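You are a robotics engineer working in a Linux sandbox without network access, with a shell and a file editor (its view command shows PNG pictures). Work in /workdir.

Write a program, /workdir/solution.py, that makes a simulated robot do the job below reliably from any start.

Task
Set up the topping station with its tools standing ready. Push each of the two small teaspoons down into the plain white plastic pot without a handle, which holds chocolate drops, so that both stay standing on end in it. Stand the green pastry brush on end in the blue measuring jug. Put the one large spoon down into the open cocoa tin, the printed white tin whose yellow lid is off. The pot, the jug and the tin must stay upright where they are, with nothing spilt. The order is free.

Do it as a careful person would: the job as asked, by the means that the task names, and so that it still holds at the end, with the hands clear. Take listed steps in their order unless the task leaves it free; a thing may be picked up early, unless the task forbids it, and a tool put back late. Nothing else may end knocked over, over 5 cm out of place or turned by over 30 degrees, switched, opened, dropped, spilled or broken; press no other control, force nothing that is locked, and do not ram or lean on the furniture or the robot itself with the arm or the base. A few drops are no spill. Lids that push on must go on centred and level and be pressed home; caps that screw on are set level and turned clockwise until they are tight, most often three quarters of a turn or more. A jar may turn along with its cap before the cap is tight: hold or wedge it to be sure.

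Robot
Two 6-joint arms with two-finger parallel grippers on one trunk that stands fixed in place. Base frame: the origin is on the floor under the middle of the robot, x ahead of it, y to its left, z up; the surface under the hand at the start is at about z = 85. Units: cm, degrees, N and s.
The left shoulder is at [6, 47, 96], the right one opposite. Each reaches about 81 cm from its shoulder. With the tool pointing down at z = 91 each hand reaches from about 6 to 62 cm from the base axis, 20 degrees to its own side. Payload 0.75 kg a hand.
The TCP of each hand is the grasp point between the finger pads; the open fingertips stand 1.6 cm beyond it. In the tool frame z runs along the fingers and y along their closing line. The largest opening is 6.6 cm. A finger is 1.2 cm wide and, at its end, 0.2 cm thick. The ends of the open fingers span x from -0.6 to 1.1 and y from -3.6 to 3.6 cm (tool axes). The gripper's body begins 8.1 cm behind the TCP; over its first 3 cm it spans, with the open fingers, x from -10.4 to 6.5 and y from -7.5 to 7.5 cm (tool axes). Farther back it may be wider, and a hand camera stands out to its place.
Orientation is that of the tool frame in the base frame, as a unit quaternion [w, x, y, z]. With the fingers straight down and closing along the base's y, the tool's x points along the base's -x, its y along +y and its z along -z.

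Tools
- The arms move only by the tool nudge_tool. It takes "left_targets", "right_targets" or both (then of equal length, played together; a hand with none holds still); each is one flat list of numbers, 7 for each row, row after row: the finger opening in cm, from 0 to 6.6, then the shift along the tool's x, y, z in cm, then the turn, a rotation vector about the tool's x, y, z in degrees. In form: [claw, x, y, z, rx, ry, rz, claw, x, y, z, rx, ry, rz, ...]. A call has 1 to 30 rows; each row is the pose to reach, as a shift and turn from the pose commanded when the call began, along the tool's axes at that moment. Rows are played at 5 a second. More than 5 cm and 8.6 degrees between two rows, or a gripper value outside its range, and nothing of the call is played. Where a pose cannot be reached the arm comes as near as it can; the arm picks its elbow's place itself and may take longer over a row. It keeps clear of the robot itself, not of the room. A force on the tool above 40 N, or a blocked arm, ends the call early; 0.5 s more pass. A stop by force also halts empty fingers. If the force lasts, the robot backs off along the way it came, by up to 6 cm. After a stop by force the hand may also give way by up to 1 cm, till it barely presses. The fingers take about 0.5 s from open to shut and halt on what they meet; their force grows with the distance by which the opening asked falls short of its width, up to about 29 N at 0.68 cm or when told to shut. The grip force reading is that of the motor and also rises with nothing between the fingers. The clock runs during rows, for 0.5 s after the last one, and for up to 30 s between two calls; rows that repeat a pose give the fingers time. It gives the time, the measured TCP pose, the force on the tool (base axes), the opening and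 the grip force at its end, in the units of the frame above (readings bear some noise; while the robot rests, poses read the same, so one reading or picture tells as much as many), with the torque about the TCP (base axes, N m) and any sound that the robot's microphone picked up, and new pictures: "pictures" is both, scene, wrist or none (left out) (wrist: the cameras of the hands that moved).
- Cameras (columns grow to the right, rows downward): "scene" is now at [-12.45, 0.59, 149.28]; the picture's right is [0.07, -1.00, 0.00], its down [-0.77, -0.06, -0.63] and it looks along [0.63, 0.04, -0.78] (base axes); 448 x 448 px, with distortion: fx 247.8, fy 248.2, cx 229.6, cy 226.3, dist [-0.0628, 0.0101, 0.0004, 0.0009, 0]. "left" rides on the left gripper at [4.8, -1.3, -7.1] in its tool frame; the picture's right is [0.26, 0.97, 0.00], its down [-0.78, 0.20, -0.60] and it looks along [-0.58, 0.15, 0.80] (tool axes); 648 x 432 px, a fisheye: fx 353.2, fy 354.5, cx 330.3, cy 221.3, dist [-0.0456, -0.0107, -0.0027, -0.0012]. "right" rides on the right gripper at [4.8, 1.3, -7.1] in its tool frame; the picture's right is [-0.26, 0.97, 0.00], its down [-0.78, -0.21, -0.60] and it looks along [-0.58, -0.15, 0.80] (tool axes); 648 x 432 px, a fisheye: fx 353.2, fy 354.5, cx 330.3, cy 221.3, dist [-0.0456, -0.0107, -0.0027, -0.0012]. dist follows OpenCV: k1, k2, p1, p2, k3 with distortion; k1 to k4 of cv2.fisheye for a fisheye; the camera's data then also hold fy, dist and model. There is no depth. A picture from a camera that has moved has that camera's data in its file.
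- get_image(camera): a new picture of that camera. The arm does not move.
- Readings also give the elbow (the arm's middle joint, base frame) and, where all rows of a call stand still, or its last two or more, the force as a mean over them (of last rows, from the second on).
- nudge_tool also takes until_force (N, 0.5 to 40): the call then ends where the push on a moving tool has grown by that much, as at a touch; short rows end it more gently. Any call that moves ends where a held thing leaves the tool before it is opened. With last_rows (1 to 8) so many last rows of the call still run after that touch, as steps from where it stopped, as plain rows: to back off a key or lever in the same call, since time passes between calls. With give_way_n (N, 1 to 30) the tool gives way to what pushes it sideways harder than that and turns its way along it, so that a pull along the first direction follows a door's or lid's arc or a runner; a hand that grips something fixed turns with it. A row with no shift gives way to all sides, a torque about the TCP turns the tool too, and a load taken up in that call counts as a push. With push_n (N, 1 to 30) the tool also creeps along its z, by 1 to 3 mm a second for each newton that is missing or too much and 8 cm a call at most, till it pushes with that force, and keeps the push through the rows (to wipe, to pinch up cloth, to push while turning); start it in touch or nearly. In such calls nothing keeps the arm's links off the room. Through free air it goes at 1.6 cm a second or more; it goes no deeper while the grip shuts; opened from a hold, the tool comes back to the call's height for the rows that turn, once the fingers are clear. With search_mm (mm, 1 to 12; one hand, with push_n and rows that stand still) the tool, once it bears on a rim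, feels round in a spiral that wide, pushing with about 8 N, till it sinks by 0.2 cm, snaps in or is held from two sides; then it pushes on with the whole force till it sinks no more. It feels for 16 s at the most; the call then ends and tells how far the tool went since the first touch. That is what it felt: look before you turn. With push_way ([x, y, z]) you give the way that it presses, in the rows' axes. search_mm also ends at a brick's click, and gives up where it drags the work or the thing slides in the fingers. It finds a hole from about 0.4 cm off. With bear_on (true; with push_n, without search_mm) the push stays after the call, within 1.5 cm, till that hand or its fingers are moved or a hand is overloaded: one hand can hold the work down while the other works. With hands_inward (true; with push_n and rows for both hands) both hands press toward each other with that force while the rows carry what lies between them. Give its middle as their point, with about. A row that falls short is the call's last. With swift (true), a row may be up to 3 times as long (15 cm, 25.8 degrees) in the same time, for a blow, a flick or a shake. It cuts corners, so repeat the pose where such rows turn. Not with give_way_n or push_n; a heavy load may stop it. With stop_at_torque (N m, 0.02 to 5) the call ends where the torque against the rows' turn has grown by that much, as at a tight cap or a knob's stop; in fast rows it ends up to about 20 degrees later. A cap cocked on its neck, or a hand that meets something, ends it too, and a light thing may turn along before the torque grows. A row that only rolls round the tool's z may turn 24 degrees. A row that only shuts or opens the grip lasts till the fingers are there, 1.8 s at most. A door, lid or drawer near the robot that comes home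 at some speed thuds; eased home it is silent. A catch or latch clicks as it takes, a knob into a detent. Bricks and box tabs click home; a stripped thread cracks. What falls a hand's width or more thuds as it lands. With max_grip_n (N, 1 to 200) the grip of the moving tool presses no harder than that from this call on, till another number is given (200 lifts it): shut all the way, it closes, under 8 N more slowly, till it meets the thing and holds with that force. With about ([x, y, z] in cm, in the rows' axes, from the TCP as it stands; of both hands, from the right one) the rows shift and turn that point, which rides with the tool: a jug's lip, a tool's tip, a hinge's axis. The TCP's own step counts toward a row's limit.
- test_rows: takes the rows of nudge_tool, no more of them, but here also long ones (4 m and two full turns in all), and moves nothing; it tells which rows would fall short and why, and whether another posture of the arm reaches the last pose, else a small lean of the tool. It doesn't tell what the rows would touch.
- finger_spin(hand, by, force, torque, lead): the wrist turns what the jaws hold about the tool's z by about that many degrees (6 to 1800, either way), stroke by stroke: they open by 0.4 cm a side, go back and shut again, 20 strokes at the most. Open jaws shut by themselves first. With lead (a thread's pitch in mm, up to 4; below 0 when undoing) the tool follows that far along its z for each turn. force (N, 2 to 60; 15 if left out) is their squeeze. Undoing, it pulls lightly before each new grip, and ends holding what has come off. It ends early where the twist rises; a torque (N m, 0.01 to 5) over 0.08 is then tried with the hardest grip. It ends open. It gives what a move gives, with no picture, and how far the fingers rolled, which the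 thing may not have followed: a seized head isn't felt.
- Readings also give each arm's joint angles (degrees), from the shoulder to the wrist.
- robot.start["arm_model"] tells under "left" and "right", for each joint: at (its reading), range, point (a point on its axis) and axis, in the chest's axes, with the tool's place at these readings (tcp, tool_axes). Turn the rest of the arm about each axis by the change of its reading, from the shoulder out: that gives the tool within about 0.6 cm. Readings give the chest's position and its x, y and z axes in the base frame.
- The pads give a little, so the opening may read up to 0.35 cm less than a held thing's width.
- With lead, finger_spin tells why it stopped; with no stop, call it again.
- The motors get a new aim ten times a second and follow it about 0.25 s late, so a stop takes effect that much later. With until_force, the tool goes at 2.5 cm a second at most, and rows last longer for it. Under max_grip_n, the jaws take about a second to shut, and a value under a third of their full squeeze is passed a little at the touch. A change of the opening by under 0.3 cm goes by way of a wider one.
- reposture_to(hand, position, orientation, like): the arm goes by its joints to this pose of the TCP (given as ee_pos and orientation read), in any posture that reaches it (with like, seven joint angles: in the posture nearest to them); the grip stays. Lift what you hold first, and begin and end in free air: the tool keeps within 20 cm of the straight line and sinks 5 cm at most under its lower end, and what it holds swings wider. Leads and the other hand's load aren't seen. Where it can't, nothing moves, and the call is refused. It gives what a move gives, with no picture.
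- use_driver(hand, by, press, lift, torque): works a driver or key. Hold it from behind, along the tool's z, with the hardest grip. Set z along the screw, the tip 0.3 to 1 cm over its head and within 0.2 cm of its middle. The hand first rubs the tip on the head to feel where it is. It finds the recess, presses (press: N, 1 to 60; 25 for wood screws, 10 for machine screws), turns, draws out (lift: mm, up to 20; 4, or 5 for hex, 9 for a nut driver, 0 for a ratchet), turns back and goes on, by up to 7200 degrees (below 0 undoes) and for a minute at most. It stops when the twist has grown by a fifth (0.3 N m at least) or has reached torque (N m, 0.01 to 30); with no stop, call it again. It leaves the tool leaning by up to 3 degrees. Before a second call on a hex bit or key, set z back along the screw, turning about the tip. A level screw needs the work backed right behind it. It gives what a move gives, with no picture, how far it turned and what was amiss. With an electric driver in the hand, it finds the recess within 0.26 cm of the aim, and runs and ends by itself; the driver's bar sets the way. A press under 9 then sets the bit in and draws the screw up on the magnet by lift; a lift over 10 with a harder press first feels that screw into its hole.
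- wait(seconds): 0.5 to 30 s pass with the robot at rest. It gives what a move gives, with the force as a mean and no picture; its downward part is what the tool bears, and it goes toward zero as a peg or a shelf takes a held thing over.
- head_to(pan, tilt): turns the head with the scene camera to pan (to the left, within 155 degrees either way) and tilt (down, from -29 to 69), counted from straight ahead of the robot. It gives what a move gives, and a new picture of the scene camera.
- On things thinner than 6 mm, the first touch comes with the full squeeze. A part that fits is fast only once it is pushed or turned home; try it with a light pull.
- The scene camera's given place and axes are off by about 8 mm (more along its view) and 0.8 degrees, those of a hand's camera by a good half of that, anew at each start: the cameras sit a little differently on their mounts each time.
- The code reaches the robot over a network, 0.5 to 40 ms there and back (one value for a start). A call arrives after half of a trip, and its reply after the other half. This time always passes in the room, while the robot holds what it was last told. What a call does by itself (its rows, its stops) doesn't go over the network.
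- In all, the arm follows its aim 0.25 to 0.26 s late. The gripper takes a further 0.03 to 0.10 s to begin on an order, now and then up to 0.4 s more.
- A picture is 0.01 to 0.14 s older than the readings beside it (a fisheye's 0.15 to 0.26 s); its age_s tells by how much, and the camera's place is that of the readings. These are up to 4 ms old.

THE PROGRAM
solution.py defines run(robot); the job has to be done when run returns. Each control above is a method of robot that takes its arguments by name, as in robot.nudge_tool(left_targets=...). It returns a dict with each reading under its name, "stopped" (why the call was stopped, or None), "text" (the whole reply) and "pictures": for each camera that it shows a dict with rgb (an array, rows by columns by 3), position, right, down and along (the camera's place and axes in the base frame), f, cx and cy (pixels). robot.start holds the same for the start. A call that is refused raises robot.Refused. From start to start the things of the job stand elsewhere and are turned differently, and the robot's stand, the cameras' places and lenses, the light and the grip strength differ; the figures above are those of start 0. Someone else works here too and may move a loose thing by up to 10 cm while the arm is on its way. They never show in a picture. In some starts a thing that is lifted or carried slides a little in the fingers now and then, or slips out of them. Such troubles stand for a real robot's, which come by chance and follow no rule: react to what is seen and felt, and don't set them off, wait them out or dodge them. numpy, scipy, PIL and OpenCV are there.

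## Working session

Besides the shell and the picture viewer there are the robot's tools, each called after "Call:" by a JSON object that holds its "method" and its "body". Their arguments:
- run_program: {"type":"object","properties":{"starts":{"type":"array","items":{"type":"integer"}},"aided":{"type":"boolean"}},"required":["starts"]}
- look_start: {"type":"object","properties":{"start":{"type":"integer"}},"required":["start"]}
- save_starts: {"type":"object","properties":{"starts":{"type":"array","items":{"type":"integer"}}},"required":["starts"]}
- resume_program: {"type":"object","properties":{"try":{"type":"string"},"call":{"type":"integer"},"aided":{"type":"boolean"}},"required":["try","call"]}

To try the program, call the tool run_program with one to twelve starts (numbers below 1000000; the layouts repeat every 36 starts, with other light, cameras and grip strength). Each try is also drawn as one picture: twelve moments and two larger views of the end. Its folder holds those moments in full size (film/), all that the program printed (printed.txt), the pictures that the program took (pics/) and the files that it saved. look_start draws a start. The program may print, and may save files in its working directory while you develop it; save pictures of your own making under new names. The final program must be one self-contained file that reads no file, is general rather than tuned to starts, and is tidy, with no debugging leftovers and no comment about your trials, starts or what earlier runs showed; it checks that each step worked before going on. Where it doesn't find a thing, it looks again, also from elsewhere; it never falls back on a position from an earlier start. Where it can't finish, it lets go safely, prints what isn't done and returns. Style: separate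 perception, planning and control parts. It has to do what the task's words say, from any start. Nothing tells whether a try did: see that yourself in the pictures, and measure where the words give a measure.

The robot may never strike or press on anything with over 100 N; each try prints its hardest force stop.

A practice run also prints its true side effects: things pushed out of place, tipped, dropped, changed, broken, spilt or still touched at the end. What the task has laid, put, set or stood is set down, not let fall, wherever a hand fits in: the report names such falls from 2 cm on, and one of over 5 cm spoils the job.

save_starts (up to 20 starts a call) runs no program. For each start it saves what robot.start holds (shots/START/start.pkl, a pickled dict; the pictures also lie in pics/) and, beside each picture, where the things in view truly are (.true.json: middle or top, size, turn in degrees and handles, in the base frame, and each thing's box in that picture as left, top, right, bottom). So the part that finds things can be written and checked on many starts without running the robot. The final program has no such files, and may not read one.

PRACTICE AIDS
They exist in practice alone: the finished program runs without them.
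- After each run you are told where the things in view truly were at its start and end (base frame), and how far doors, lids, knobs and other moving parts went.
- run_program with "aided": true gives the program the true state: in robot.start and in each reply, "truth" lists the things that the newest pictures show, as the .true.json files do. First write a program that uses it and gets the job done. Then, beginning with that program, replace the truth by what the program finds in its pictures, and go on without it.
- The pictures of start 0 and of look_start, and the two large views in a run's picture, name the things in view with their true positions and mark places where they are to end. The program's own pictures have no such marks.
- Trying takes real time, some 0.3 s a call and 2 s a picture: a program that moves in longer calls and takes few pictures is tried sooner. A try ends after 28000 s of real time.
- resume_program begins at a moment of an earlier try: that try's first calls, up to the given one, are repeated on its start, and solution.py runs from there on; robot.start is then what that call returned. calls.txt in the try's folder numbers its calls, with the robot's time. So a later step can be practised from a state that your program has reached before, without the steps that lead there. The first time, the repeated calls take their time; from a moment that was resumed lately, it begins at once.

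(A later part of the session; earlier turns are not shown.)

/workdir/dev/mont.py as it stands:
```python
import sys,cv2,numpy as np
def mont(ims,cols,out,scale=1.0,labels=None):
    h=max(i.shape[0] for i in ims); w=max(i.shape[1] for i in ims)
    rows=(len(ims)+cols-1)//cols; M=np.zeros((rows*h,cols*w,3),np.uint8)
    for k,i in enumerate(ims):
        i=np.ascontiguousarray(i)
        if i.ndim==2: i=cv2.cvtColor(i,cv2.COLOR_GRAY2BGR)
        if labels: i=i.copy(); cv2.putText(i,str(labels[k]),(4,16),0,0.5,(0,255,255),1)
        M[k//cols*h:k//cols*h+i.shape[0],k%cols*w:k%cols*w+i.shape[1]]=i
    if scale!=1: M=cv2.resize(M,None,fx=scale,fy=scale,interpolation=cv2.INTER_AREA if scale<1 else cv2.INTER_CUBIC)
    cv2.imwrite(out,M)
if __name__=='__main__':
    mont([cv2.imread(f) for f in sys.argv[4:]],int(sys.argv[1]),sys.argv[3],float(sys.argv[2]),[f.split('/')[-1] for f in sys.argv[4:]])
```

```bash
cd /workdir; cat dev/logger.py dev/only_brush.py dev/ed.py; ls dev runs
```

```text
import pickle as _pk, traceback as _tb, time as _time
np.set_printoptions(precision=1,suppress=True,linewidth=200)
def freeze(x):
    if isinstance(x,View): return ('@View',{k:freeze(v) for k,v in x.__dict__.items() if k in('pose','focal','centre','dist','fisheye','blur')},cv2.imencode('.png',x.free)[1],x.src,x.zoom)
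    if isinstance(x,(VesselKind,UtensilKind)): return ('@Kind',x.name)
    if isinstance(x,(Pose,Vessel,Utensil,Table,Plan,Room)): return ('@Obj',type(x).__name__,{k:freeze(v) for k,v in x.__dict__.items()})
    if isinstance(x,dict): return ('@Dict',[(freeze(k),freeze(v)) for k,v in x.items()])
    if isinstance(x,(list,tuple)): return type(x)(freeze(v) for v in x)
    if isinstance(x,np.ndarray): return x.copy()
    if isinstance(x,(int,float,str,bool,type(None),np.generic)): return x
    return None
_vinit=View.__init__
def _vi(s,picture,zoom=1): _vinit(s,picture,zoom); s.src=picture; s.zoom=zoom
View.__init__=_vi
class Logged:
    def __init__(s,robot): s.robot=robot; s.start=robot.start; s.Refused=robot.Refused; s.log=[('start',{},robot.start)]; s.notes=[]; s.lines=[]; s.truth=None
    def __getattr__(s,n):
        def f(**k):
            r=getattr(s.robot,n)(**k); s.log.append((n,k,{a:b for a,b in r.items()})); s.truth=r.get('truth',s.truth) if r.get('pictures') else s.truth; return r
        return f
    def save(s): _pk.dump(dict(log=s.log,notes=s.notes),open('log.pkl','wb')); open('trace.txt','w').write('\n'.join(s.lines)+'\n')
_run=run
Job.ROUNDS=14
def run(robot):
    R=Logged(robot)
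    def say(t): R.lines.append(f'[{len(R.log)-1}] {t}')
    def spy(owner,name,show,keep=True):
        f=getattr(owner,name) if owner else globals()[name]
        def g(*a,**k):
            pre=freeze(a) if keep else None; r=f(*a,**k)
            if keep: R.notes.append((name,len(R.log)-1,pre,freeze(r),R.truth))
            t=show(r,*a,**k)
            if t: say(t)
            return r
        setattr(owner,name,g) if owner else globals().__setitem__(name,g)
    def tr(names): return ' '.join(f"{t['name'][:9]}{t['centre']}t{t['tilt']}" for t in R.truth or () if t['name'] in names and t['centre'][2]>87)
    def rel(kind):
        T=R.truth or (); v=[t for t in T if t['name'].endswith(kind.vessel.name)]; u=[t for t in T if t['name'].split()[-1]==kind.name and t['centre'][2]>88]
        if not(v and u): return None,None
        u=max(u,key=lambda t:t['centre'][2]); foot=np.array([*v[0]['centre'][:2],85])-(1.5*heading(v[0]['yaw']) if kind is BRUSH else 0)
        return np.array(u['centre'])-foot,u['tilt']
    spy(None,'refit_close',lambda r,v,g,p,reach,lw: f"   handle {r.score:.2f} {g.pose.inverse().point(r.at(p))[:2]-[p,0]} {wrapped(r.yaw-g.yaw):.0f} z{g.pose.p[2]:.1f}"+('' if lw else ' frozen'))
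    spy(None,'align_view',lambda r,v,ves,reach: f"   align {r:.2f}")
    spy(None,'vessel_sureness',lambda r,v,ves: f"   sure {r:.2f}" if r<0.38 else None,False)
    spy(None,'fit_held',lambda r,c,f,g,cl: f"   held {r[1][0]:.2f} {r[1][1]:.2f} off {r[0].at(g.kind.hold)-g.at(g.kind.hold)} rot {rotvec_of(r[0].pose.R@g.pose.R.T)[:2]}")
    def meas(r,s):
        if not r: return '   UNSEEN'
        t,tilt=rel(s.kind); u=Utensil(s.kind,s.arm.tool.shifted(s.error)@s.arm.load.pose); m=u.pose.point([s.kind.length/2,0,0.5*s.kind.height(s.kind.head)+0.15+0.13*(s.kind is BRUSH)])-s.vessel.foot
        return f"   belief {m} tilt {angle_between(u.pose.R[:,2],UP):.0f}"+(f" ERR {m-t} true tilt {tilt}" if t is not None else '')
    spy(Insertion,'measure',meas,False)
    spy(None,'fit_standing',lambda r,v,b,ves,g: f"   standing {r.score:.2f} lean {angle_between(r.pose.R[:,0],-UP):.0f} placed {g.middle-ves.foot} true {rel(g.kind)}")
    spy(Table,'utensils_in',lambda r,s,v,k,a: ('   wrist ' if v.fisheye else ' scene ')+' '.join(f'{u.kind.name[0]}{u.score:.2f}({u.middle[0]:.0f},{u.middle[1]:.0f},{u.yaw:.0f})' for u in r[:6]))
    spy(Table,'note_vessels',lambda r,s,v: ' vessels '+' '.join(f'{k.name}{x.score:.2f}{(x.foot-s.shift)[:2]}' for k,x in s.vessels.items())+f' shift {s.shift[:2]}')
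    spy(Job,'plan',lambda p,s,u: f" plan {u.kind.name} {p.hand} side {np.sign(p.grasp.R[0,0]):.0f} tilt {np.degrees(np.arcsin(p.grasp.R[0,2])):.0f} roll {np.degrees(np.arcsin(p.grasp.R[1,2])):.0f} hold {hold_of(p.grasp):.1f} cost {p.cost:.1f} {'RELAY' if p.relay else ''}",False)
    spy(Insertion,'lower',lambda r,s,t: f"   lowered {r} {s.arm.tool.p-t.p} open {s.arm.opening} error {s.error}",False)
    spy(None,'plan_stand',lambda r,*a: f"   stand cost {r[1]:.1f}" if len(a)>5 and a[5] is None else None,False)
    spy(None,'take',lambda r,st,arm,u,g: f"  taken {arm.opening} hold {hold_of(arm.grasp):.1f}",False)
    _ti=Trouble.__init__
    def ti(s,*a): _ti(s,*a); say('TROUBLE '+str(a))
    Trouble.__init__=ti
    try: _run(R)
    except Exception: print(_tb.format_exc()[-900:])
    finally: R.save()
_ji=Job.__init__
def ji(s,r): _ji(s,r); s.todo=[BRUSH]
Job.__init__=ji
def edit(p,*pairs):
    p='/workdir/'+p; s=open(p).read()
    for a,b in pairs:
        if isinstance(a,tuple):
            i=s.index(a[0]); j=s.index(a[1],i) if a[1] else len(s); s=s[:i]+b+s[j:]
        else:
            assert a in s,(p,a); s=s.replace(a,b)
    open(p,'w').write(s)
dev:
base.py
build.sh
e1.py
e2.py
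e3.py
e4.py
e5.py
e6.py
e7.py
ed.py
held.pkl
logger.py
m.png
mont.py
o1.txt
o2.txt
only_brush.py
overlay.py
sheet0.png
sheet1.png
sheet2.png
sheet3.png
sol.py
solution_013.py
solution_019_clean.py
survey.py
survey.txt
t1.py
t2.py
t3.py
t4.py
t5.py
t6.py
t7.py
t8.py
t_E.py
t_bare.py
t_block.py
t_creep.py
t_dbg.py
t_end.py
t_held.py
t_inhand.py
t_log.py
t_order.py
t_plan.py
t_rand.py
t_scene.py
tools.py
view.py
x.py

runs:
002_start1
004_start0
005_start0
006_start0
007_start0
008_start22
008_start34
008_start5
008_start8
009_start27
009_start35
010_start0
010_start27
010_start3
010_start35
011_start0
011_start22
011_start28
011_start8
012_start0
012_start13
012_start27
012_start32
013_start38
013_start39
013_start41
013_start49
013_start51
013_start58
013_start64
013_start67
014_start38
015_start58
016_start58
017_start103
017_start40
017_start50
017_start74
018_start40
018_start43
018_start45
018_start47
018_start50
018_start74
019_start102
019_start105
019_start73
019_start78
019_start79
019_start80
019_start82
019_start84
019_start88
019_start90
019_start92
019_start95
```

```bash
cd /workdir; cat runs/019_start80/trace.txt; echo ------; cat runs/019_start78/trace.txt | cut -c1-200 | head -120
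```

```text
[4]  vessels jug0.60[68.5 -9.1] tin0.53[61.3 36.2] pot0.50[69.8 15.7] shift [0. 0.]
[4]  scene t0.49(42,28,-8) t0.43(49,13,-111) b0.42(31,-12,58) s0.34(38,44,102) t0.15(32,-55,32)
[4]  plan brush right side -1 tilt 5 roll 0 hold 3.4 cost 1.6 
[6]    wrist b0.54(32,-13,57)
[6]  plan brush right side -1 tilt 5 roll 0 hold 3.4 cost 1.6 
[8]    handle 0.63 [-0.3 -0.3] 0 z85.0
[12]    handle 0.57 [0.1 0. ] -1 z85.0
[23]    handle 0.53 [-0.  0.] -0 z85.0 frozen
[26]   taken 2.17 hold 3.5
[26]    stand cost 1.7
[28]    align 0.59
[32]    held 0.64 0.59 off [ 1.  -0.5 -0.2] rot [ 0.4 -0.4]
[32]    belief [-0.1 -2.6 29.4] tilt 98 ERR [-0.2 -0.  -0.2] true tilt 97
[35]    held 0.64 0.60 off [-0.   0.1  0.1] rot [-0.2 -0. ]
[35]    belief [-1.3 -1.6 29.8] tilt 98 ERR [-0.2  0.1 -0.2] true tilt 97
[59]    lowered True [-0.2 -0.1  0.1] open 2.17 error [ 1.  -0.4 -0.1]
[62]    standing 0.69 lean 8 placed [-2.7 -3.1 10.9] true (array([-2.7, -3.5, 10.7]), 100)
[66]  vessels jug0.59[68.7 -9.1] tin0.52[61.3 36.1] pot0.46[69.8 15.7] shift [ 0.  -0.9]
[66]  scene t0.49(43,27,-8) t0.41(49,13,-111) s0.35(38,43,103) t0.17(26,-65,85) t0.17(30,-58,54) t0.15(54,-53,137)
[66]  plan spoon left side 1 tilt 14 roll 0 hold 5.6 cost 0.1 
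[68]    wrist s0.58(37,43,102) t0.26(41,27,-9) t0.16(22,32,90)
[68]  plan spoon left side 1 tilt 14 roll 0 hold 5.6 cost 0.1 
[70]    handle 0.11 [3.6 1. ] -1 z85.0
[70] TROUBLE ('the spoon is no longer under the hand',)
[73]  vessels jug0.60[68.7 -9.1] tin0.51[61.3 36.1] pot0.50[69.8 15.6] shift [-0.1 -0.9]
[73]  scene t0.49(42,27,-8) t0.41(49,13,-111) s0.39(47,44,98) s0.17(88,-31,161) s0.16(49,-62,117) t0.16(40,-55,-10)
[73]  plan spoon left side -1 tilt 23 roll 0 hold 5.6 cost 3.7 
[75]    wrist t0.55(41,27,-8) s0.50(46,44,96)
[75]  plan spoon left side -1 tilt 23 roll 0 hold 5.6 cost 1.7 
[77]    handle 0.60 [-0.4 -0.3] 1 z85.0
[80]    handle 0.53 [ 0.3 -0.1] -0 z85.0
[90]    handle 0.44 [ 0.  -0.1] 1 z85.1 frozen
[93]   taken 0.99 hold 5.4
[93]    stand cost 0.0
[96]    align 0.57
[100]    held 0.69 0.33 off [0.9 0.9 0. ] rot [-2.9  0. ]
[100]    belief [ 1.2  0.4 26.7] tilt 94 ERR [ 0.1 -0.  -0.1] true tilt 92
[121]    lowered True [ 0.1 -0.  -0.3] open 0.91 error [0.9 0.9 0. ]
[124]    standing 0.34 lean 10 placed [0.1 0.1 9.6] true (array([ 0.6, -1.2,  9.4]), 71)
[129]  vessels jug0.58[68.6 -9.1] tin0.54[61.3 36.1] pot0.49[69.8 15.7] shift [-0.5 -1. ]
[129]  scene t0.49(42,27,-8) t0.39(49,13,-111) t0.20(84,-53,176) t0.16(39,-53,-175) s0.16(62,-61,178) t0.15(29,-58,-137)
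[129]  plan teaspoon left side 1 tilt 28 roll 0 hold 3.2 cost 4.6 
[131]    wrist t0.60(41,27,-9) t0.42(48,14,-109)
[131]  plan teaspoon left side 1 tilt 28 roll 0 hold 3.2 cost 4.7 
[133]    handle 0.67 [ 0.9 -0.2] -0 z85.0
[136]    handle 0.77 [0.2 0. ] 0 z85.0
[147]    handle 0.74 [ 0.2 -0. ] -0 z84.9
[150]   taken 0.72 hold 3.2
[150]    stand cost 4.3
[152]    align 0.58
[156]    held 0.41 0.08 off [ 1.   0.9 -0.5] rot [-4.9 -1.2]
[156]    UNSEEN
[158]    stand cost 4.3
[160]    align 0.64
[164]    held 0.72 0.39 off [ 0.1 -0.8  0.8] rot [-1.4 -1.9]
[164]    belief [-1.6 -1.3 23.3] tilt 104 ERR [-0.3 -0.2  0. ] true tilt 104
[181]    lowered True [-0.2 -0.1  1.6] open 0.72 error [ 0.1 -0.8  0.8]
[184]    standing 0.27 lean 21 placed [-3.6 -1.1  8.8] true (array([-3.8, -1. ,  7.9]), 108)
[189]  vessels jug0.57[68.6 -9.1] tin0.50[61.3 36.2] pot0.49[69.7 15.5] shift [-0.4 -0.7]
[189]  scene t0.43(49,13,-110) s0.19(62,-61,178) t0.16(83,-53,171) t0.15(73,-32,34)
[189]  plan teaspoon left side -1 tilt 20 roll 0 hold 3.2 cost 9.6 
[191]    wrist t0.57(48,13,-111)
[191]  plan teaspoon left side -1 tilt 20 roll 0 hold 3.2 cost 9.3 
[193]    handle 0.66 [0.3 0.4] -0 z85.0
[196]    handle 0.61 [-0.1  0.1] -0 z85.0
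[205]    handle 0.66 [-0.1  0. ] 1 z85.3
[208]   taken 0.72 hold 3.5
[208]    stand cost 9.9
[210]    align 0.59
[213]    held 0.44 0.17 off [ 1.4  1.3 -0.1] rot [-7.6 -3.2]
[213]    UNSEEN
[215]    stand cost 9.9
[218]    align 0.75
[221]    held 0.64 0.40 off [-0.1 -1.1  1.7] rot [-4.8 -4. ]
[221]    belief [ 1.5 -2.5 24.3] tilt 91 ERR [-1.3 -0.8 -0.3] true tilt 103
[224]    held 0.62 0.36 off [ 0.  -0.1  0.2] rot [0.8 1.1]
[224]    belief [ 1.   1.3 23.2] tilt 89 ERR [-1.2 -1.  -0. ] true tilt 103
[239]    lowered False [-0.8 -1.2 15.4] open 0.65 error [ 0.2 -1.2  1.9]
[240]    stand cost 6.2
[243]    align 0.48
[247]    held 0.56 0.26 off [-2.2 -3.3 -0.1] rot [-1.  -5.6]
[247]    belief [ 0.5 -0.4 22.9] tilt 95 ERR [-1.4 -1.5  0.1] true tilt 99
[250]    held 0.47 0.24 off [-2.4 -3.1 -0.4] rot [-0.4  0.4]
[250]    belief [-1.   0.8 22.5] tilt 98 ERR [-1.5 -2.1 -0.1] true tilt 102
[266]    lowered False [ 0.7 -1.1 15.5] open 0.65 error [-0.8 -3.6  1.7]
[268]    stand cost 6.4
[271]    align 0.58
[275]    held 0.43 0.25 off [-1.4 -0.4  0.7] rot [-0.  -0.5]
[275]    belief [-0.4  2.3 22.4] tilt 99 ERR [-0.7  0.1 -0.8] true tilt 100
[294]    lowered False [ 0.6 -1.2 15.3] open 0.61 error [-0.5 -2.7  1.5]
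[296] TROUBLE ('it does not go in',)
[324]  vessels jug0.61[68.6 -9.1] tin0.53[61.3 36.2] pot0.45[70.2 18.2] shift [-0.4 -0.8]
[324]  scene t0.50(42,12,-119) t0.17(73,-33,-144) t0.15(26,-65,84)
[324]  plan teaspoon left side 1 tilt 20 roll 0 hold 3.2 cost 8.2 
[326]    wrist t0.53(42,12,-120)
[326]  plan teaspoon left side 1 tilt 20 roll 0 hold 3.2 cost 8.3 
[328]    handle 0.70 [-0.   0.4] -1 z85.0
[331]    handle 0.78 [-0.1  0. ] 1 z85.0
[341]    handle 0.86 [0. 0.] -0 z85.2
[344]   taken 0.72 hold 3.2
[344]    stand cost 7.9
[346]    align 0.68
[349]    held 0.43 0.08 off [-0.4 -2.4  0.6] rot [ 0.1 -1.8]
[349]    UNSEEN
[350]    stand cost 7.9
[352]    align 0.65
[355]    held 0.68 0.43 off [ 0.6 -0.5  0.5] rot [-4.4  0.5]
[355]    belief [ 0.3  0.6 23.2] tilt 93 ERR [-0.8 -0.4 -0.3] true tilt 102
[358]    held 0.69 0.42 off [-0.1 -0.4  0.1] rot [-0.6  0.8]
[358]    belief [-1.   1.1 23.1] tilt 98 ERR [-0.7 -0.5 -0.1] true tilt 108
[374]    lowered True [0.1 0.3 1.7] open 0.68 error [ 0.4 -0.9  0.6]
[377]    standing 0.31 lean 29 placed [-1.9  2.9  9. ] true (array([-2.5,  2.6,  7.5]), 122)
[381]  vessels jug0.58[68.6 -9.1] tin0.54[61.4 36.2] pot0.49[70.2 18.4] shift [-0.4 -0.7]
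[381]  scene t0.24(50,-65,112) t0.21(85,-53,179) t0.19(76,-30,-167) s0.19(30,-56,13) t0.16(88,-30,159)
------
[4]  vessels jug0.46[ 49.  -26.7] tin0.49[47.2 22. ] pot0.47[66.5 -2.9] shift [0. 0.]
[4]  scene t0.44(40,-8,176) t0.34(39,11,9) s0.32(37,27,-91) b0.27(28,-25,-98)
[4]  plan brush right side -1 tilt 14 roll 0 hold 3.4 cost 0.2 
[6]    wrist b0.61(29,-27,-96)
[6]  plan brush right side -1 tilt 14 roll 0 hold 3.4 cost 0.2 
[8]    handle 0.61 [-0.3 -0.3] 0 z85.0
[12]    handle 0.59 [ 0.  -0.1] 0 z85.0
[22]    handle 0.38 [ 0.  -0.1] -0 z85.2 frozen
[25]   taken 2.2 hold 3.5
[25]    stand cost 0.0
[27]    align 0.58
[30]    held 0.64 0.59 off [ 0.9 -0.8  0.5] rot [1.6 3.3]
[30]    belief [ 2.2  0.7 30. ] tilt 81 ERR [-0.5  0.1 -0.4] true tilt 82
[54]    lowered True [-0.1  0.5  0.1] open 2.2 error [ 0.9 -0.8  0.5]
[57]    standing 0.69 lean 11 placed [ 2.8  3.3 10.9] true (array([ 3.5,  2.6, 10.7]), 82)
[61]  vessels jug0.48[ 49.1 -26.8] tin0.49[47.  21.9] pot0.46[66.4 -2.9] shift [-0.2 -1.1]
[61]  scene t0.43(40,-9,174) s0.34(37,26,-92) b0.34(75,-32,161) t0.34(39,10,8)
[61]  plan spoon left side 1 tilt 14 roll 0 hold 5.6 cost 0.1 
[63]    wrist s0.59(37,27,-93) s0.23(23,18,-86) t0.20(34,12,-169)
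[63]  plan spoon left side 1 tilt 14 roll 0 hold 5.6 cost 0.1 
[65]    handle 0.76 [ 0.6 -0.4] 1 z85.0
[68]    handle 0.79 [0. 0.] -1 z85.0
[78]    handle 0.86 [ 0.4 -0. ] -1 z85.0
[81]   taken 0.97 hold 5.5
[81]    stand cost 0.0
[83]    align 0.68
[87]    held 0.57 0.56 off [ 0.3 -0.3  0.3] rot [-0.4  4.5]
[87]    belief [-0.1 -0.7 27. ] tilt 94 ERR [-0.2 -0.3 -0.1] true tilt 94
[108]    lowered True [ 0.  -0.   0.2] open 0.97 error [ 0.3 -0.3  0.3]
[111]    standing 0.61 lean 1 placed [ 0.3  0.  10.1] true (array([ 0.1, -0.7,  9.9]), 80)
[115]  vessels jug0.47[ 49.1 -26.8] tin0.52[47.2 22. ] pot0.45[66.4 -2.9] shift [-0.4 -0.9]
[115]  scene t0.45(40,-9,176) b0.32(81,-35,-19) t0.31(39,10,8)
[115]  plan teaspoon right side -1 tilt -24 roll 0 hold 5.1 cost 10.5 RELAY
[118]    wrist t0.51(41,-10,176) t0.19(39,9,-156)
[118]  plan teaspoon right side -1 tilt -12 roll 0 hold 7.7 cost 10.7 RELAY
[120]    handle 0.69 [ 0.  -0.3] 1 z85.0 frozen
[123]    handle 0.68 [-0.  -0.1] 1 z85.0 frozen
[133]    handle 0.73 [ 0.  -0.1] -0 z85.0 frozen
[136]   taken 0.5 hold 7.7
[154]  vessels jug0.48[ 49.1 -26.8] tin0.51[47.2 22. ] pot0.46[66.5 -2.9] shift [-0.3 -1. ]
[154]  scene t0.49(30,-9,78) t0.35(39,10,8) b0.34(83,-35,-16)
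[154]  plan teaspoon right side 1 tilt 28 roll 0 hold 3.2 cost 5.8 
[156]    wrist t0.48(30,-10,81)
[156]  plan teaspoon right side 1 tilt 28 roll 0 hold 3.2 cost 5.9 
[158]    handle 0.66 [1.1 0.5] -1 z85.0
[161]    handle 0.78 [0.1 0.1] 0 z85.0
[172]    handle 0.68 [0.  0.3] 1 z84.7
[175]   taken 0.72 hold 3.3
[175]    stand cost 5.7
[177]    align 0.68
[181]    held 0.62 0.03 off [ 0.2  0.3 -0.7] rot [ 0.4 -3.2]
[181]    UNSEEN
[183]    stand cost 5.7
[186]    align 0.69
[190]    held 0.62 0.62 off [ 0.2 -0.1 -0.6] rot [ 3.4 -3.2]
[190]    belief [-1.5  0.7 22.3] tilt 106 ERR [-0.4  0.4 -0.2] true tilt 104
[206] TROUBLE ('the right arm was stopped: stopped in row 2 (right hand): the held thing left the tool; the commanded pose is now the measured one',)
[214]  vessels jug0.48[ 49.1 -26.8] tin0.51[47.1 21.9] pot0.44[66.4 -2.9] shift [-0.4 -1. ]
[214]  scene t0.35(39,10,8) b0.33(83,-35,-15)
[214]  plan teaspoon left side 1 tilt 12 roll 0 hold 3.2 cost 9.2 
[216]    wrist t0.63(38,11,4)
[216]  plan teaspoon left side 1 tilt 12 roll 0 hold 3.2 cost 9.2 
[218]    handle 0.79 [ 0.3 -0.4] -1 z85.0
[221]    handle 0.77 [-0.2 -0.1] -0 z85.0
[231]    handle 0.86 [ 0.2 -0.1] -0 z85.2
[234]   taken 0.76 hold 3.0
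[234]    stand cost 8.7
[236]    align 0.61
[240]    held 0.53 0.00 off [-0.  -0.  -1.6] rot [0.2 0.5]
[240]    UNSEEN
[242]    stand cost 8.7
[245]    align 0.61
[249]    held 0.65 0.57 off [-0.2 -1.  -0.3] rot [-2.4  0.8]
[249]    belief [-1.8 -1.  22.1] tilt 102 ERR [-0.1 -0.5 -0.1] true tilt 102
[252]    held 0.65 0.57 off [-0.3 -0.3  0.1] rot [0.6 0.5]
[252]    belief [-1.9 -0.  23. ] tilt 102 ERR [-0.1 -0.6 -0.1] true tilt 102
[274]    lowered True [ 0.  -0.   0.9] open 0.76 error [ 0.1 -0.9 -0.4]
[277]    standing 0.21 lean 6 placed [-3.5 -0.   8.2] true (array([-4. ,  0.8,  7.5]), 107)
[282]  vessels jug0.48[ 49.1 -26.7] tin0.52[47.2 21.9] pot0.42[66.4 -2.9] shift [-0.4 -0.9]
[282]  scene b0.33(81,-35,-19)
[284]  scene s0.23(80,-48,169)
[286]  scene t0.17(56,20,27)
[287] TROUBLE ('no hand gets at it',)
[288]  vessels jug0.47[ 49.1 -26.8] tin0.54[47.2 21.8] pot0.37[66.4 -2.8] shift [-0.4 -0.9]
[288]  scene b0.35(82,-35,-17)
[290]  scene s0.24(81,-48,167)
[292]  scene t0.17(86,-9,-143) t0.17(49,17,-165)
[293] TROUBLE ('no hand gets at it',)
[294]  vessels jug0.47[ 49.1 -26.8] tin0.49[47.2 21.8] pot0.39[66.4 -2.9] shift [-0.4 -0.9]
[294]  scene b0.34(81,-34,-18)
[296]  scene s0.20(79,-48,170) t0.15(43,24,-151)
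[297] TROUBLE ('no hand gets at it',)
[298]  vessels jug0.50[ 49.2 -26.8] tin0.49[47.  21.8] pot0.39[66.4 -2.9] shift [-0.4 -0.9]
[298]  scene b0.32(81,-35,-20)
[300]  scene s0.21(81,-48,169)
[302]  scene s0.26(23,-63,101)
[304]  scene 
[306]    wrist t0.28(23,14,-100) s0.27(22,-2,93)
[308] TROUBLE ('no hand gets at it',)
[309]  vessels jug0.45[ 48.9 -26.7] tin0.51[47.1 21.8] pot0.41[66.1 -2.7] shift [-0.4 -0.9]
[309]  scene b0.34(82,-35,-19)
[311]  scene s0.17(79,-48,167)
[313]  scene s0.20(67,-9,172)
[315]  scene 
[317]    wrist t0.27(23,13,-102) s0.25(22,-2,93)
[319]  plan teaspoon left side 1 tilt 12 roll 0 hold 3.2 cost 11.6 
[321]    wrist 
[321] TROUBLE ('it is not where it seemed to be',)
[323]  vessels jug0.47[ 49.2 -26.7] tin0.49[47.1 21.8] pot0.40[66.4 -3. ] shift [-0.4 -0.9]
[323]  scene b0.35(82,-35,-20) s0.23(25,43,96)
[325]  scene s0.20(79,-48,171)
[327]  scene t0.21(86,-9,-143) t0.18(55,19,25)
[328] TROUBLE ('no hand gets at it',)
[329]  vessels jug0.47[ 49.1 -26.6] tin0.52[47.  21.8] pot0.38[66.6 -3. ] shift [-0.4 -0.9]
[329]  scene b0.34(81,-35,-18)
[331]  scene s0.24(81,-48,168) t0.16(64,1,-178)
[332] TROUBLE ('no hand gets at it',)
[333]  vessels jug0.46[ 49.2 -26.7] tin0.53[47.2 21.8] pot0.36[65.7 -2.7] shift [-0.4 -0.9]
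[333]  scene b0.36(82,-34,-15)
[335]  scene s0.21(80,-48,168)
```

```bash
cd /workdir; cat dev/tools.py dev/t_log.py dev/t_inhand.py dev/t_end.py; free -m; ls -la runs/019_start80
```

```text
import sys,pickle,json,time; sys.path.insert(0,'/workdir/dev')
from sol import *
from mont import mont
np.set_printoptions(precision=2,suppress=True,linewidth=200)
def draw_pts(im,view,P,col=(0,0,255),r=0):
    for u,v in view.project(np.asarray(P).reshape(-1,3)):
        if abs(u)<3000 and abs(v)<3000: cv2.circle(im,(int(round(u)),int(round(v))),r,col,-1)
def bgr(view,gamma=0.75,mask=False):
    im=(255*(view.rgb[...,::-1]/255.)**gamma).astype(np.uint8)
    if mask: im[view.free==0]=(im[view.free==0]*0.6+[60,0,60]).astype(np.uint8)
    return np.ascontiguousarray(im)
def draw_ut(im,view,u,col=(0,0,255),r=0): draw_pts(im,view,u.pose.points(flat_outline(u.kind,1)[0]),col,r)
def draw_ves(im,view,v,col=(0,0,255),r=0):
    ray=view.pose.p-v.foot; P,_=vessel_outline(v.kind,norm(ray[:2]),90-angle_between(ray,UP)); draw_pts(im,view,vessel_frames(view,v.foot).points(P),col,r)
def truth_things(T):
    U=[];V={}
    for t in T:
        c=np.array(t['centre'],float); n=t['name']
        k={'teaspoon':TEASPOON,'spoon':SPOON,'pastry brush':BRUSH}.get(n)
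        if k and not (k is BRUSH and c[0]>54):
            R=turn_z(t['yaw']); U.append(Utensil(k,Pose(np.array([*c[:2],85])-R[:,0]*k.length/2,R)))
        k={'cocoa tin':TIN,'chocolate drop pot':POT,'measuring jug':JUG}.get(n)
        if k: V[k]=Vessel(k,np.array([*c[:2],85])-(1.5*heading(t['yaw']) if k is JUG else 0),handle_bearings=(t['yaw'],) if k is JUG else ())
    return U,V
def shot(s):
    st=pickle.load(open(f'/workdir/shots/{s}/start.pkl','rb')); T={}
    for c in('scene','left','right'):
        for t in json.load(open(f'/workdir/shots/{s}/pics/000_{c}.true.json'))['things']: T[(t['name'],tuple(t['centre']))]=t
    return st,*truth_things(T.values())
def tool_of(r,h):
    q=r[h+'_orientation']; return Pose(np.array(r[h+'_ee_pos']),Rotation.from_quat([*q[1:],q[0]]).as_matrix())
import sol as _sol, glob
def thaw(x):
    if isinstance(x,tuple) and x and isinstance(x[0],str) and x[0][:1]=='@':
        if x[0]=='@Kind': return {k.name:k for k in (POT,TIN,JUG,TEASPOON,SPOON,BRUSH)}[x[1]]
        if x[0]=='@Dict': return {thaw(k):thaw(v) for k,v in x[1]}
        if x[0]=='@View':
            v=View(x[3],x[4]); v.__dict__.update({k:thaw(a) for k,a in x[1].items()}); v.free=cv2.imdecode(x[2],0); return v
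        o=object.__new__(getattr(_sol,x[1])); o.__dict__.update({k:thaw(v) for k,v in x[2].items()}); return o
    if isinstance(x,(list,tuple)): return type(x)(thaw(v) for v in x)
    return x
def notes(run,name=None,at=None):
    for d in sorted(glob.glob(f'/workdir/runs/{run}')):
        try: L=pickle.load(open(d+'/log.pkl','rb'))
        except FileNotFoundError: continue
        for n,i,a,r,t in L['notes']:
            if (name is None or n==name) and (at is None or i in at): yield d.split('/')[-1]+f':{i}',thaw(a),thaw(r),t
def crop(im,view,P,w,h,z=1):
    c=view.project(np.asarray(P)).astype(int); x=int(np.clip(c[0]-w//2,0,im.shape[1]-w)); y=int(np.clip(c[1]-h//2,0,im.shape[0]-h))
    return cv2.resize(im[y:y+h,x:x+w],None,fx=z,fy=z,interpolation=cv2.INTER_CUBIC)
def _job(a):
    d,name,f,every=a; out=[]
    for j,x in enumerate(notes(d,name)):
        if j%every==0:
            r=f(*x)
            if r is not None: out.append(r)
    return out
def pmap(f,run,name,every=1):
    from multiprocessing import Pool
    ds=[d.split('/')[-1] for r in run.split() for d in sorted(glob.glob(f'/workdir/runs/{r}'))]
    cv2.setNumThreads(1)
    with Pool(2,maxtasksperchild=1) as p: return [x for o in p.map(_job,[(d,name,f,every) for d in ds],1) for x in o]
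def readings(L,i):
    rd={}
    for n,k,r in L[max(0,i-12):i+1]: rd.update(r)
    return rd
from tools import *
# t_log.py run hand from to
L=pickle.load(open(f'/workdir/runs/{sys.argv[1]}/log.pkl','rb'))['log']; h=sys.argv[2]
for i in range(int(sys.argv[3]),int(sys.argv[4])+1):
    n,k,r=L[i]
    if n=='nudge_tool': print(i,len(list(k.values())[0])//7,'claw',list(k.values())[0][0],r[h+'_ee_pos'],r[h+'_opening'],r[h+'_grasp_force'],r[h+'_force'],(r['stopped'] or '')[:50],r.get('sound',''))
from tools import *
L=pickle.load(open(f'/workdir/runs/{sys.argv[1]}/log.pkl','rb'))['log']; h=sys.argv[2]; name=sys.argv[3]
for i in range(int(sys.argv[4]),int(sys.argv[5])+1):
    n,k,r=L[i]; rd=readings(L,i); T=tool_of(rd,h)
    if not r.get('pictures'): continue
    for t in r.get('truth') or []:
        c=T.inverse().point(np.array(t['centre']))
        if t['name']==name and norm(c)<14: print(i,list(r['pictures']),'in tool',c,'tilt',t['tilt'],'yaw',t['yaw'],'tool z',T.R[:,2],'open',rd[h+'_opening'])
from tools import *
for d in sorted(glob.glob(f'/workdir/runs/{sys.argv[1]}')):
    try: L=pickle.load(open(d+'/log.pkl','rb'))['log']
    except FileNotFoundError: continue
    S={}
    for n,k,r in L:
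        T=r.get('truth') or []
        if not r.get('pictures'): continue
        for kind,nm in((POT,'teaspoon'),(TIN,'spoon'),(JUG,'pastry brush')):
            v=[t for t in T if t['name'].endswith(kind.name)]
            if not v: continue
            foot=np.array([*v[0]['centre'][:2],85])-(1.5*heading(v[0]['yaw']) if kind is JUG else 0)
            for t in T:
                c=np.array(t['centre'])-foot
                if t['name']==nm and 4<c[2]<12 and norm(c[:2])<6:
                    key=next((k for k in S if k[0]==nm and (nm!='teaspoon' or abs(wrapped(k[1]-bearing(c)))<25)),(nm,round(bearing(c))))
                    lo,hi=t['foot_top_z']; S[key]=f"{nm[:3]}@{bearing(c):.0f} r{norm(c[:2]):.1f} foot{lo-85:.1f} top{hi-85:.1f} t{t['tilt']}"
    print(d[-11:],' | '.join(S.values()))
               total        used        free      shared  buff/cache   available
Mem:            3984         349        2797          13        1063        3635
Swap:              0           0           0
total 65880
drwxr-xr-x  4 agent agent     4096 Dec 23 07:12 .
drwxr-xr-x 58 agent agent     4096 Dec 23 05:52 ..
-rw-r--r--  1 agent agent     8515 Jan  1  1970 calls.txt
drwxr-xr-x  2 agent agent     4096 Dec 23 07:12 film
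-rw-r--r--  1 agent agent   942347 Jan  1  1970 film.png
-rw-r--r--  1 agent agent 66365409 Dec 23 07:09 log.pkl
drwxr-xr-x  2 agent agent     4096 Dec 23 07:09 pics
-rw-r--r--  1 agent agent      104 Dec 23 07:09 printed.txt
-rw-r--r--  1 agent agent    99971 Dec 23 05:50 solution.py
-rw-r--r--  1 agent agent     6279 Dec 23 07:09 trace.txt
```

```bash
cd /workdir/dev; export OMP_NUM_THREADS=1; timeout 100 python t_log.py 019_start78 right 190 212; timeout 100 python t_log.py 019_start80 left 163 184;  timeout 100 python t_log.py 019_start80 left 205 240; timeout 100 python t_inhand.py 019_start80 left teaspoon 150 380
```

```text
191 4 claw 0.0 [62.5, -3.75, 112.61] 0.72 24.0 [-19.0, -20.3, -8.0]  
192 2 claw 0.0 [62.53, -3.73, 112.96] 0.72 24.1 [-19.0, -21.0, -8.2]  
193 3 claw 0.0 [62.51, -3.71, 111.54] 0.72 23.6 [23.1, 22.6, 4.2]  
194 2 claw 0.0 [62.47, -3.71, 110.61] 0.72 24.0 [21.7, 24.3, 4.2]  
195 2 claw 0.0 [62.4, -3.8, 109.76] 0.72 23.5 [21.3, 22.6, 3.6]  
196 2 claw 0.0 [62.41, -3.74, 109.08] 0.72 23.8 [18.5, 21.1, 2.1]  
197 2 claw 0.0 [62.38, -3.78, 107.92] 0.72 23.5 [20.2, 22.5, 1.6]  
198 2 claw 0.0 [62.39, -3.81, 107.3] 0.72 24.0 [17.6, 19.1, 1.3]  
199 2 claw 0.0 [62.41, -3.8, 107.08] 0.72 23.7 [14.0, 15.1, 1.8]  
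200 12 claw 0.0 [61.27, -3.75, 99.59] 0.72 23.7 [1.1, 0.5, 5.6]  
201 3 claw 0.0 [61.12, -3.56, 99.6] 0.72 23.7 [-12.1, -14.9, 1.1]  
202 3 claw 0.0 [61.12, -3.53, 99.13] 0.72 23.7 [-2.6, -4.1, 3.9]  
203 2 claw 0.0 [61.13, -3.57, 98.92] 0.72 24.0 [0.9, 1.2, 4.8]  
204 2 claw 0.0 [61.07, -3.68, 98.4] 0.68 24.2 [-0.3, -0.3, 5.0]  
205 2 claw 0.0 [61.13, -3.65, 97.89] 0.68 23.7 [0.0, -0.8, 4.4]  
206 2 claw 0.0 [61.07, -3.7, 97.55] 0.0 0.1 [7.4, 5.9, 0.6] stopped in row 2 (right hand): the held thing left 
207 20 claw 6.6 [61.01, -3.73, 97.41] 0.0 0.0 [-0.3, -0.2, -1.3]  
208 2 claw 1.3 [61.02, -3.73, 97.45] 1.3 0.0 [1.2, 0.4, 1.0]  
209 7 claw 1.3 [60.89, -3.77, 105.41] 1.3 0.1 [2.0, 0.2, -7.1]  
210 4 claw 1.3 [61.07, -3.65, 104.6] 1.3 0.1 [-8.4, -9.5, 1.4]  
211 30 claw 1.3 [18.38, -47.31, 116.88] 1.3 0.2 [6.1, 2.5, 7.8]  
212 1 claw 1.3 [18.28, -47.31, 116.8] 1.3 0.1 [6.0, 3.3, 6.6]  
165 4 claw 0.0 [65.87, 15.02, 111.69] 0.72 22.0 [3.5, -2.3, -6.3]  
166 3 claw 0.0 [65.83, 15.08, 111.28] 0.72 21.9 [19.7, -15.7, 1.9]  
167 3 claw 0.0 [65.8, 15.2, 110.1] 0.72 22.2 [3.4, -2.2, 5.1]  
168 2 claw 0.0 [65.9, 15.14, 109.18] 0.72 22.1 [2.4, -2.5, 5.4]  
169 2 claw 0.0 [65.87, 15.13, 108.2] 0.72 21.5 [1.8, -1.6, 5.2]  
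170 2 claw 0.0 [65.91, 15.11, 107.28] 0.72 21.6 [1.2, -2.1, 5.5]  
171 2 claw 0.0 [65.85, 15.14, 106.31] 0.72 22.3 [1.9, -0.9, 5.5]  
172 2 claw 0.0 [65.95, 15.12, 105.45] 0.72 22.3 [1.6, -1.4, 5.3]  
173 13 claw 0.0 [64.33, 14.47, 98.58] 0.72 21.4 [4.2, -0.6, 4.9]  
174 2 claw 0.0 [64.3, 14.49, 98.18] 0.72 21.4 [3.2, -1.0, 5.2]  
175 2 claw 0.0 [64.26, 14.52, 97.7] 0.72 22.2 [3.4, -0.8, 4.4]  
176 2 claw 0.0 [64.32, 14.45, 97.44] 0.72 21.7 [2.0, -0.9, 5.8]  
177 2 claw 0.0 [64.3, 14.46, 97.43] 0.72 21.7 [-3.5, 2.6, 5.9]  
178 2 claw 0.0 [64.35, 14.41, 97.43] 0.72 21.8 [-0.7, 0.0, 9.6]  
179 2 claw 0.0 [64.38, 14.37, 97.43] 0.72 21.6 [0.0, -0.2, 10.2]  
180 1 claw 0.0 [64.26, 14.38, 97.42] 0.72 21.7 [-2.8, 2.0, 4.0]  
181 3 claw 0.0 [64.15, 14.43, 97.63] 0.72 21.9 [15.8, -10.4, -6.2]  
182 2 claw 2.02 [64.12, 14.46, 97.7] 2.01 0.1 [16.9, -10.3, -5.5]  
183 11 claw 2.02 [64.06, 14.47, 108.76] 2.01 0.1 [0.7, 0.9, -7.7]  
206 2 claw 0.0 [50.24, 16.32, 86.99] 0.72 16.2 [-4.0, 3.0, 4.5]  
207 4 claw 0.0 [50.22, 16.26, 88.97] 0.72 15.8 [-0.7, 1.7, -8.2]  
208 8 claw 0.0 [50.16, 16.28, 97.92] 0.72 16.4 [-1.8, 0.0, -8.1]  
209 30 claw 6.6 [50.17, 16.32, 98.34] 0.72 16.4 [13.2, -6.5, -0.3]  
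211 29 claw 0.0 [69.64, 13.47, 111.57] 0.72 16.1 [-23.3, 17.0, -7.7]  
214 30 claw 0.0 [51.41, 14.3, 100.31] 0.68 15.6 [-22.1, 11.2, -8.0]  
215 4 claw 0.0 [50.26, 16.32, 98.07] 0.68 16.6 [-23.2, 11.7, -6.3]  
216 30 claw 6.6 [50.36, 16.35, 98.05] 0.68 16.3 [-11.6, 6.7, -2.2]  
217 3 claw 6.6 [50.37, 16.36, 98.04] 0.68 16.3 [-11.0, 5.2, -1.7]  
219 29 claw 0.0 [69.76, 13.64, 111.52] 0.65 15.6 [-24.3, 17.8, -6.5]  
222 8 claw 0.0 [69.24, 17.78, 110.2] 0.65 15.7 [24.9, -17.1, 4.9]  
225 2 claw 0.0 [69.1, 17.92, 109.93] 0.65 16.1 [25.6, -17.7, 3.1]  
226 2 claw 0.0 [69.1, 18.02, 108.93] 0.65 16.6 [24.6, -16.9, 3.2]  
227 2 claw 0.0 [69.09, 18.07, 108.19] 0.65 15.9 [23.3, -15.4, 2.6]  
228 2 claw 0.0 [69.06, 18.04, 107.53] 0.65 16.0 [21.7, -14.3, 2.9]  
229 2 claw 0.0 [69.04, 18.17, 106.61] 0.65 15.8 [20.8, -14.8, 1.4]  
230 3 claw 0.0 [69.17, 18.15, 105.34] 0.65 16.1 [2.3, -2.0, 4.4]  
231 2 claw 0.0 [69.17, 18.08, 104.28] 0.65 15.8 [1.2, -3.1, 4.3]  
232 2 claw 0.0 [69.07, 18.06, 103.39] 0.65 16.0 [2.6, -3.1, 5.9]  
233 11 claw 0.0 [69.89, 18.95, 97.25] 0.65 16.2 [3.3, -2.6, 5.4]  
234 3 claw 0.0 [69.86, 19.18, 96.81] 0.65 15.9 [3.9, -3.0, 4.1]  
235 3 claw 0.0 [69.91, 19.21, 96.8] 0.65 15.0 [1.7, -2.6, 7.4]  
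236 2 claw 0.0 [69.97, 19.25, 96.81] 0.65 15.5 [3.3, -2.8, 9.6]  
237 2 claw 0.0 [70.01, 19.28, 96.82] 0.65 16.0 [3.2, -3.2, 10.2]  
238 1 claw 0.0 [69.93, 19.42, 96.72] 0.65 15.9 [-3.8, 2.6, 6.5]  
239 22 claw 0.0 [69.02, 17.91, 109.74] 0.65 16.0 [-2.9, 2.4, -9.2]  
240 30 claw 0.0 [50.37, 16.33, 97.77] 0.65 16.3 [2.2, -2.2, 5.1]  
152 ['right'] in tool [3.83 0.58 2.64] tilt 5 yaw -9.0 tool z [ 0.47 -0.06 -0.88] open 0.72
155 ['right'] in tool [ 3.51 -1.02  2.49] tilt 104 yaw 6.0 tool z [ 0.95 -0.17 -0.27] open 0.72
156 ['scene'] in tool [ 3.61 -1.03  2.52] tilt 104 yaw 6.0 tool z [ 0.95 -0.17 -0.27] open 0.72
160 ['right'] in tool [3.77 0.5  2.67] tilt 3 yaw -8.0 tool z [ 0.47 -0.06 -0.88] open 0.72
163 ['right'] in tool [ 3.13 -1.03  2.38] tilt 104 yaw 1.0 tool z [ 0.95 -0.17 -0.27] open 0.72
164 ['scene'] in tool [ 3.13 -1.03  2.38] tilt 104 yaw 1.0 tool z [ 0.95 -0.17 -0.27] open 0.72
193 ['left'] in tool [-4.36  0.43  8.6 ] tilt 0 yaw -111.0 tool z [-0.12 -0.32 -0.94] open 6.61
196 ['left'] in tool [-4.22  0.16  5.23] tilt 0 yaw -111.0 tool z [-0.12 -0.32 -0.94] open 3.38
205 ['left'] in tool [-3.23 -0.03  2.58] tilt 0 yaw -111.0 tool z [-0.13 -0.32 -0.94] open 3.42
210 ['right'] in tool [-3.33  0.11  2.44] tilt 1 yaw -111.0 tool z [-0.13 -0.32 -0.94] open 0.72
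212 ['right'] in tool [-2.23  0.79  1.95] tilt 92 yaw 43.0 tool z [ 0.9  -0.17 -0.39] open 0.72
213 ['scene'] in tool [-2.23  0.79  1.95] tilt 92 yaw 43.0 tool z [ 0.9  -0.17 -0.39] open 0.72
218 ['right'] in tool [-2.24  0.12  3.08] tilt 15 yaw -111.0 tool z [-0.13 -0.31 -0.94] open 0.68
220 ['right'] in tool [-1.13  0.79  2.05] tilt 103 yaw 4.0 tool z [ 0.9  -0.17 -0.4 ] open 0.65
221 ['scene'] in tool [-1.1   0.77  2.14] tilt 103 yaw 4.0 tool z [ 0.9  -0.17 -0.4 ] open 0.65
223 ['right'] in tool [-1.33  0.84  2.07] tilt 103 yaw -24.0 tool z [ 0.91 -0.09 -0.41] open 0.65
224 ['scene'] in tool [-1.33  0.84  2.07] tilt 103 yaw -24.0 tool z [ 0.91 -0.09 -0.41] open 0.65
243 ['right'] in tool [-1.8   0.06  2.76] tilt 12 yaw -110.0 tool z [-0.15 -0.31 -0.94] open 0.65
246 ['right'] in tool [-1.39  0.87  1.89] tilt 99 yaw -36.0 tool z [ 0.91 -0.1  -0.41] open 0.65
247 ['scene'] in tool [-1.39  0.87  1.89] tilt 99 yaw -36.0 tool z [ 0.91 -0.1  -0.41] open 0.65
249 ['right'] in tool [-1.55  1.01  1.93] tilt 102 yaw -26.0 tool z [ 0.93 -0.08 -0.35] open 0.65
250 ['scene'] in tool [-1.54  0.91  1.92] tilt 102 yaw -26.0 tool z [ 0.93 -0.08 -0.35] open 0.65
271 ['right'] in tool [-1.4   0.02  2.47] tilt 10 yaw -111.0 tool z [-0.14 -0.31 -0.94] open 0.65
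274 ['right'] in tool [-1.13  0.96  1.62] tilt 100 yaw -29.0 tool z [ 0.93 -0.08 -0.35] open 0.65
275 ['scene'] in tool [-1.13  0.96  1.62] tilt 100 yaw -29.0 tool z [ 0.93 -0.08 -0.35] open 0.65
328 ['left'] in tool [ 2.11 -0.65  7.61] tilt 3 yaw -119.0 tool z [-0.17 -0.29 -0.94] open 6.57
331 ['left'] in tool [ 3.17 -0.37  4.65] tilt 3 yaw -119.0 tool z [-0.18 -0.29 -0.94] open 3.34
341 ['left'] in tool [ 3.99 -0.16  2.69] tilt 3 yaw -119.0 tool z [-0.18 -0.3  -0.94] open 3.42
346 ['right'] in tool [ 4.23 -0.1   2.61] tilt 4 yaw -120.0 tool z [-0.17 -0.3  -0.94] open 0.72
348 ['right'] in tool [ 3.8  -0.82  1.59] tilt 95 yaw -51.0 tool z [ 0.95  0.15 -0.28] open 0.72
349 ['scene'] in tool [ 3.8  -0.82  1.59] tilt 96 yaw -51.0 tool z [ 0.95  0.15 -0.28] open 0.72
352 ['right'] in tool [ 3.92 -0.12  2.69] tilt 6 yaw -119.0 tool z [-0.16 -0.29 -0.94] open 0.72
354 ['right'] in tool [ 3.29 -0.86  1.91] tilt 102 yaw -28.0 tool z [ 0.95  0.16 -0.27] open 0.68
355 ['scene'] in tool [ 3.29 -0.86  1.91] tilt 102 yaw -28.0 tool z [ 0.95  0.16 -0.27] open 0.68
357 ['right'] in tool [ 3.36 -0.99  1.9 ] tilt 108 yaw -10.0 tool z [ 0.99  0.05 -0.16] open 0.68
358 ['scene'] in tool [ 3.36 -0.99  1.9 ] tilt 108 yaw -10.0 tool z [ 0.99  0.05 -0.16] open 0.68
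```

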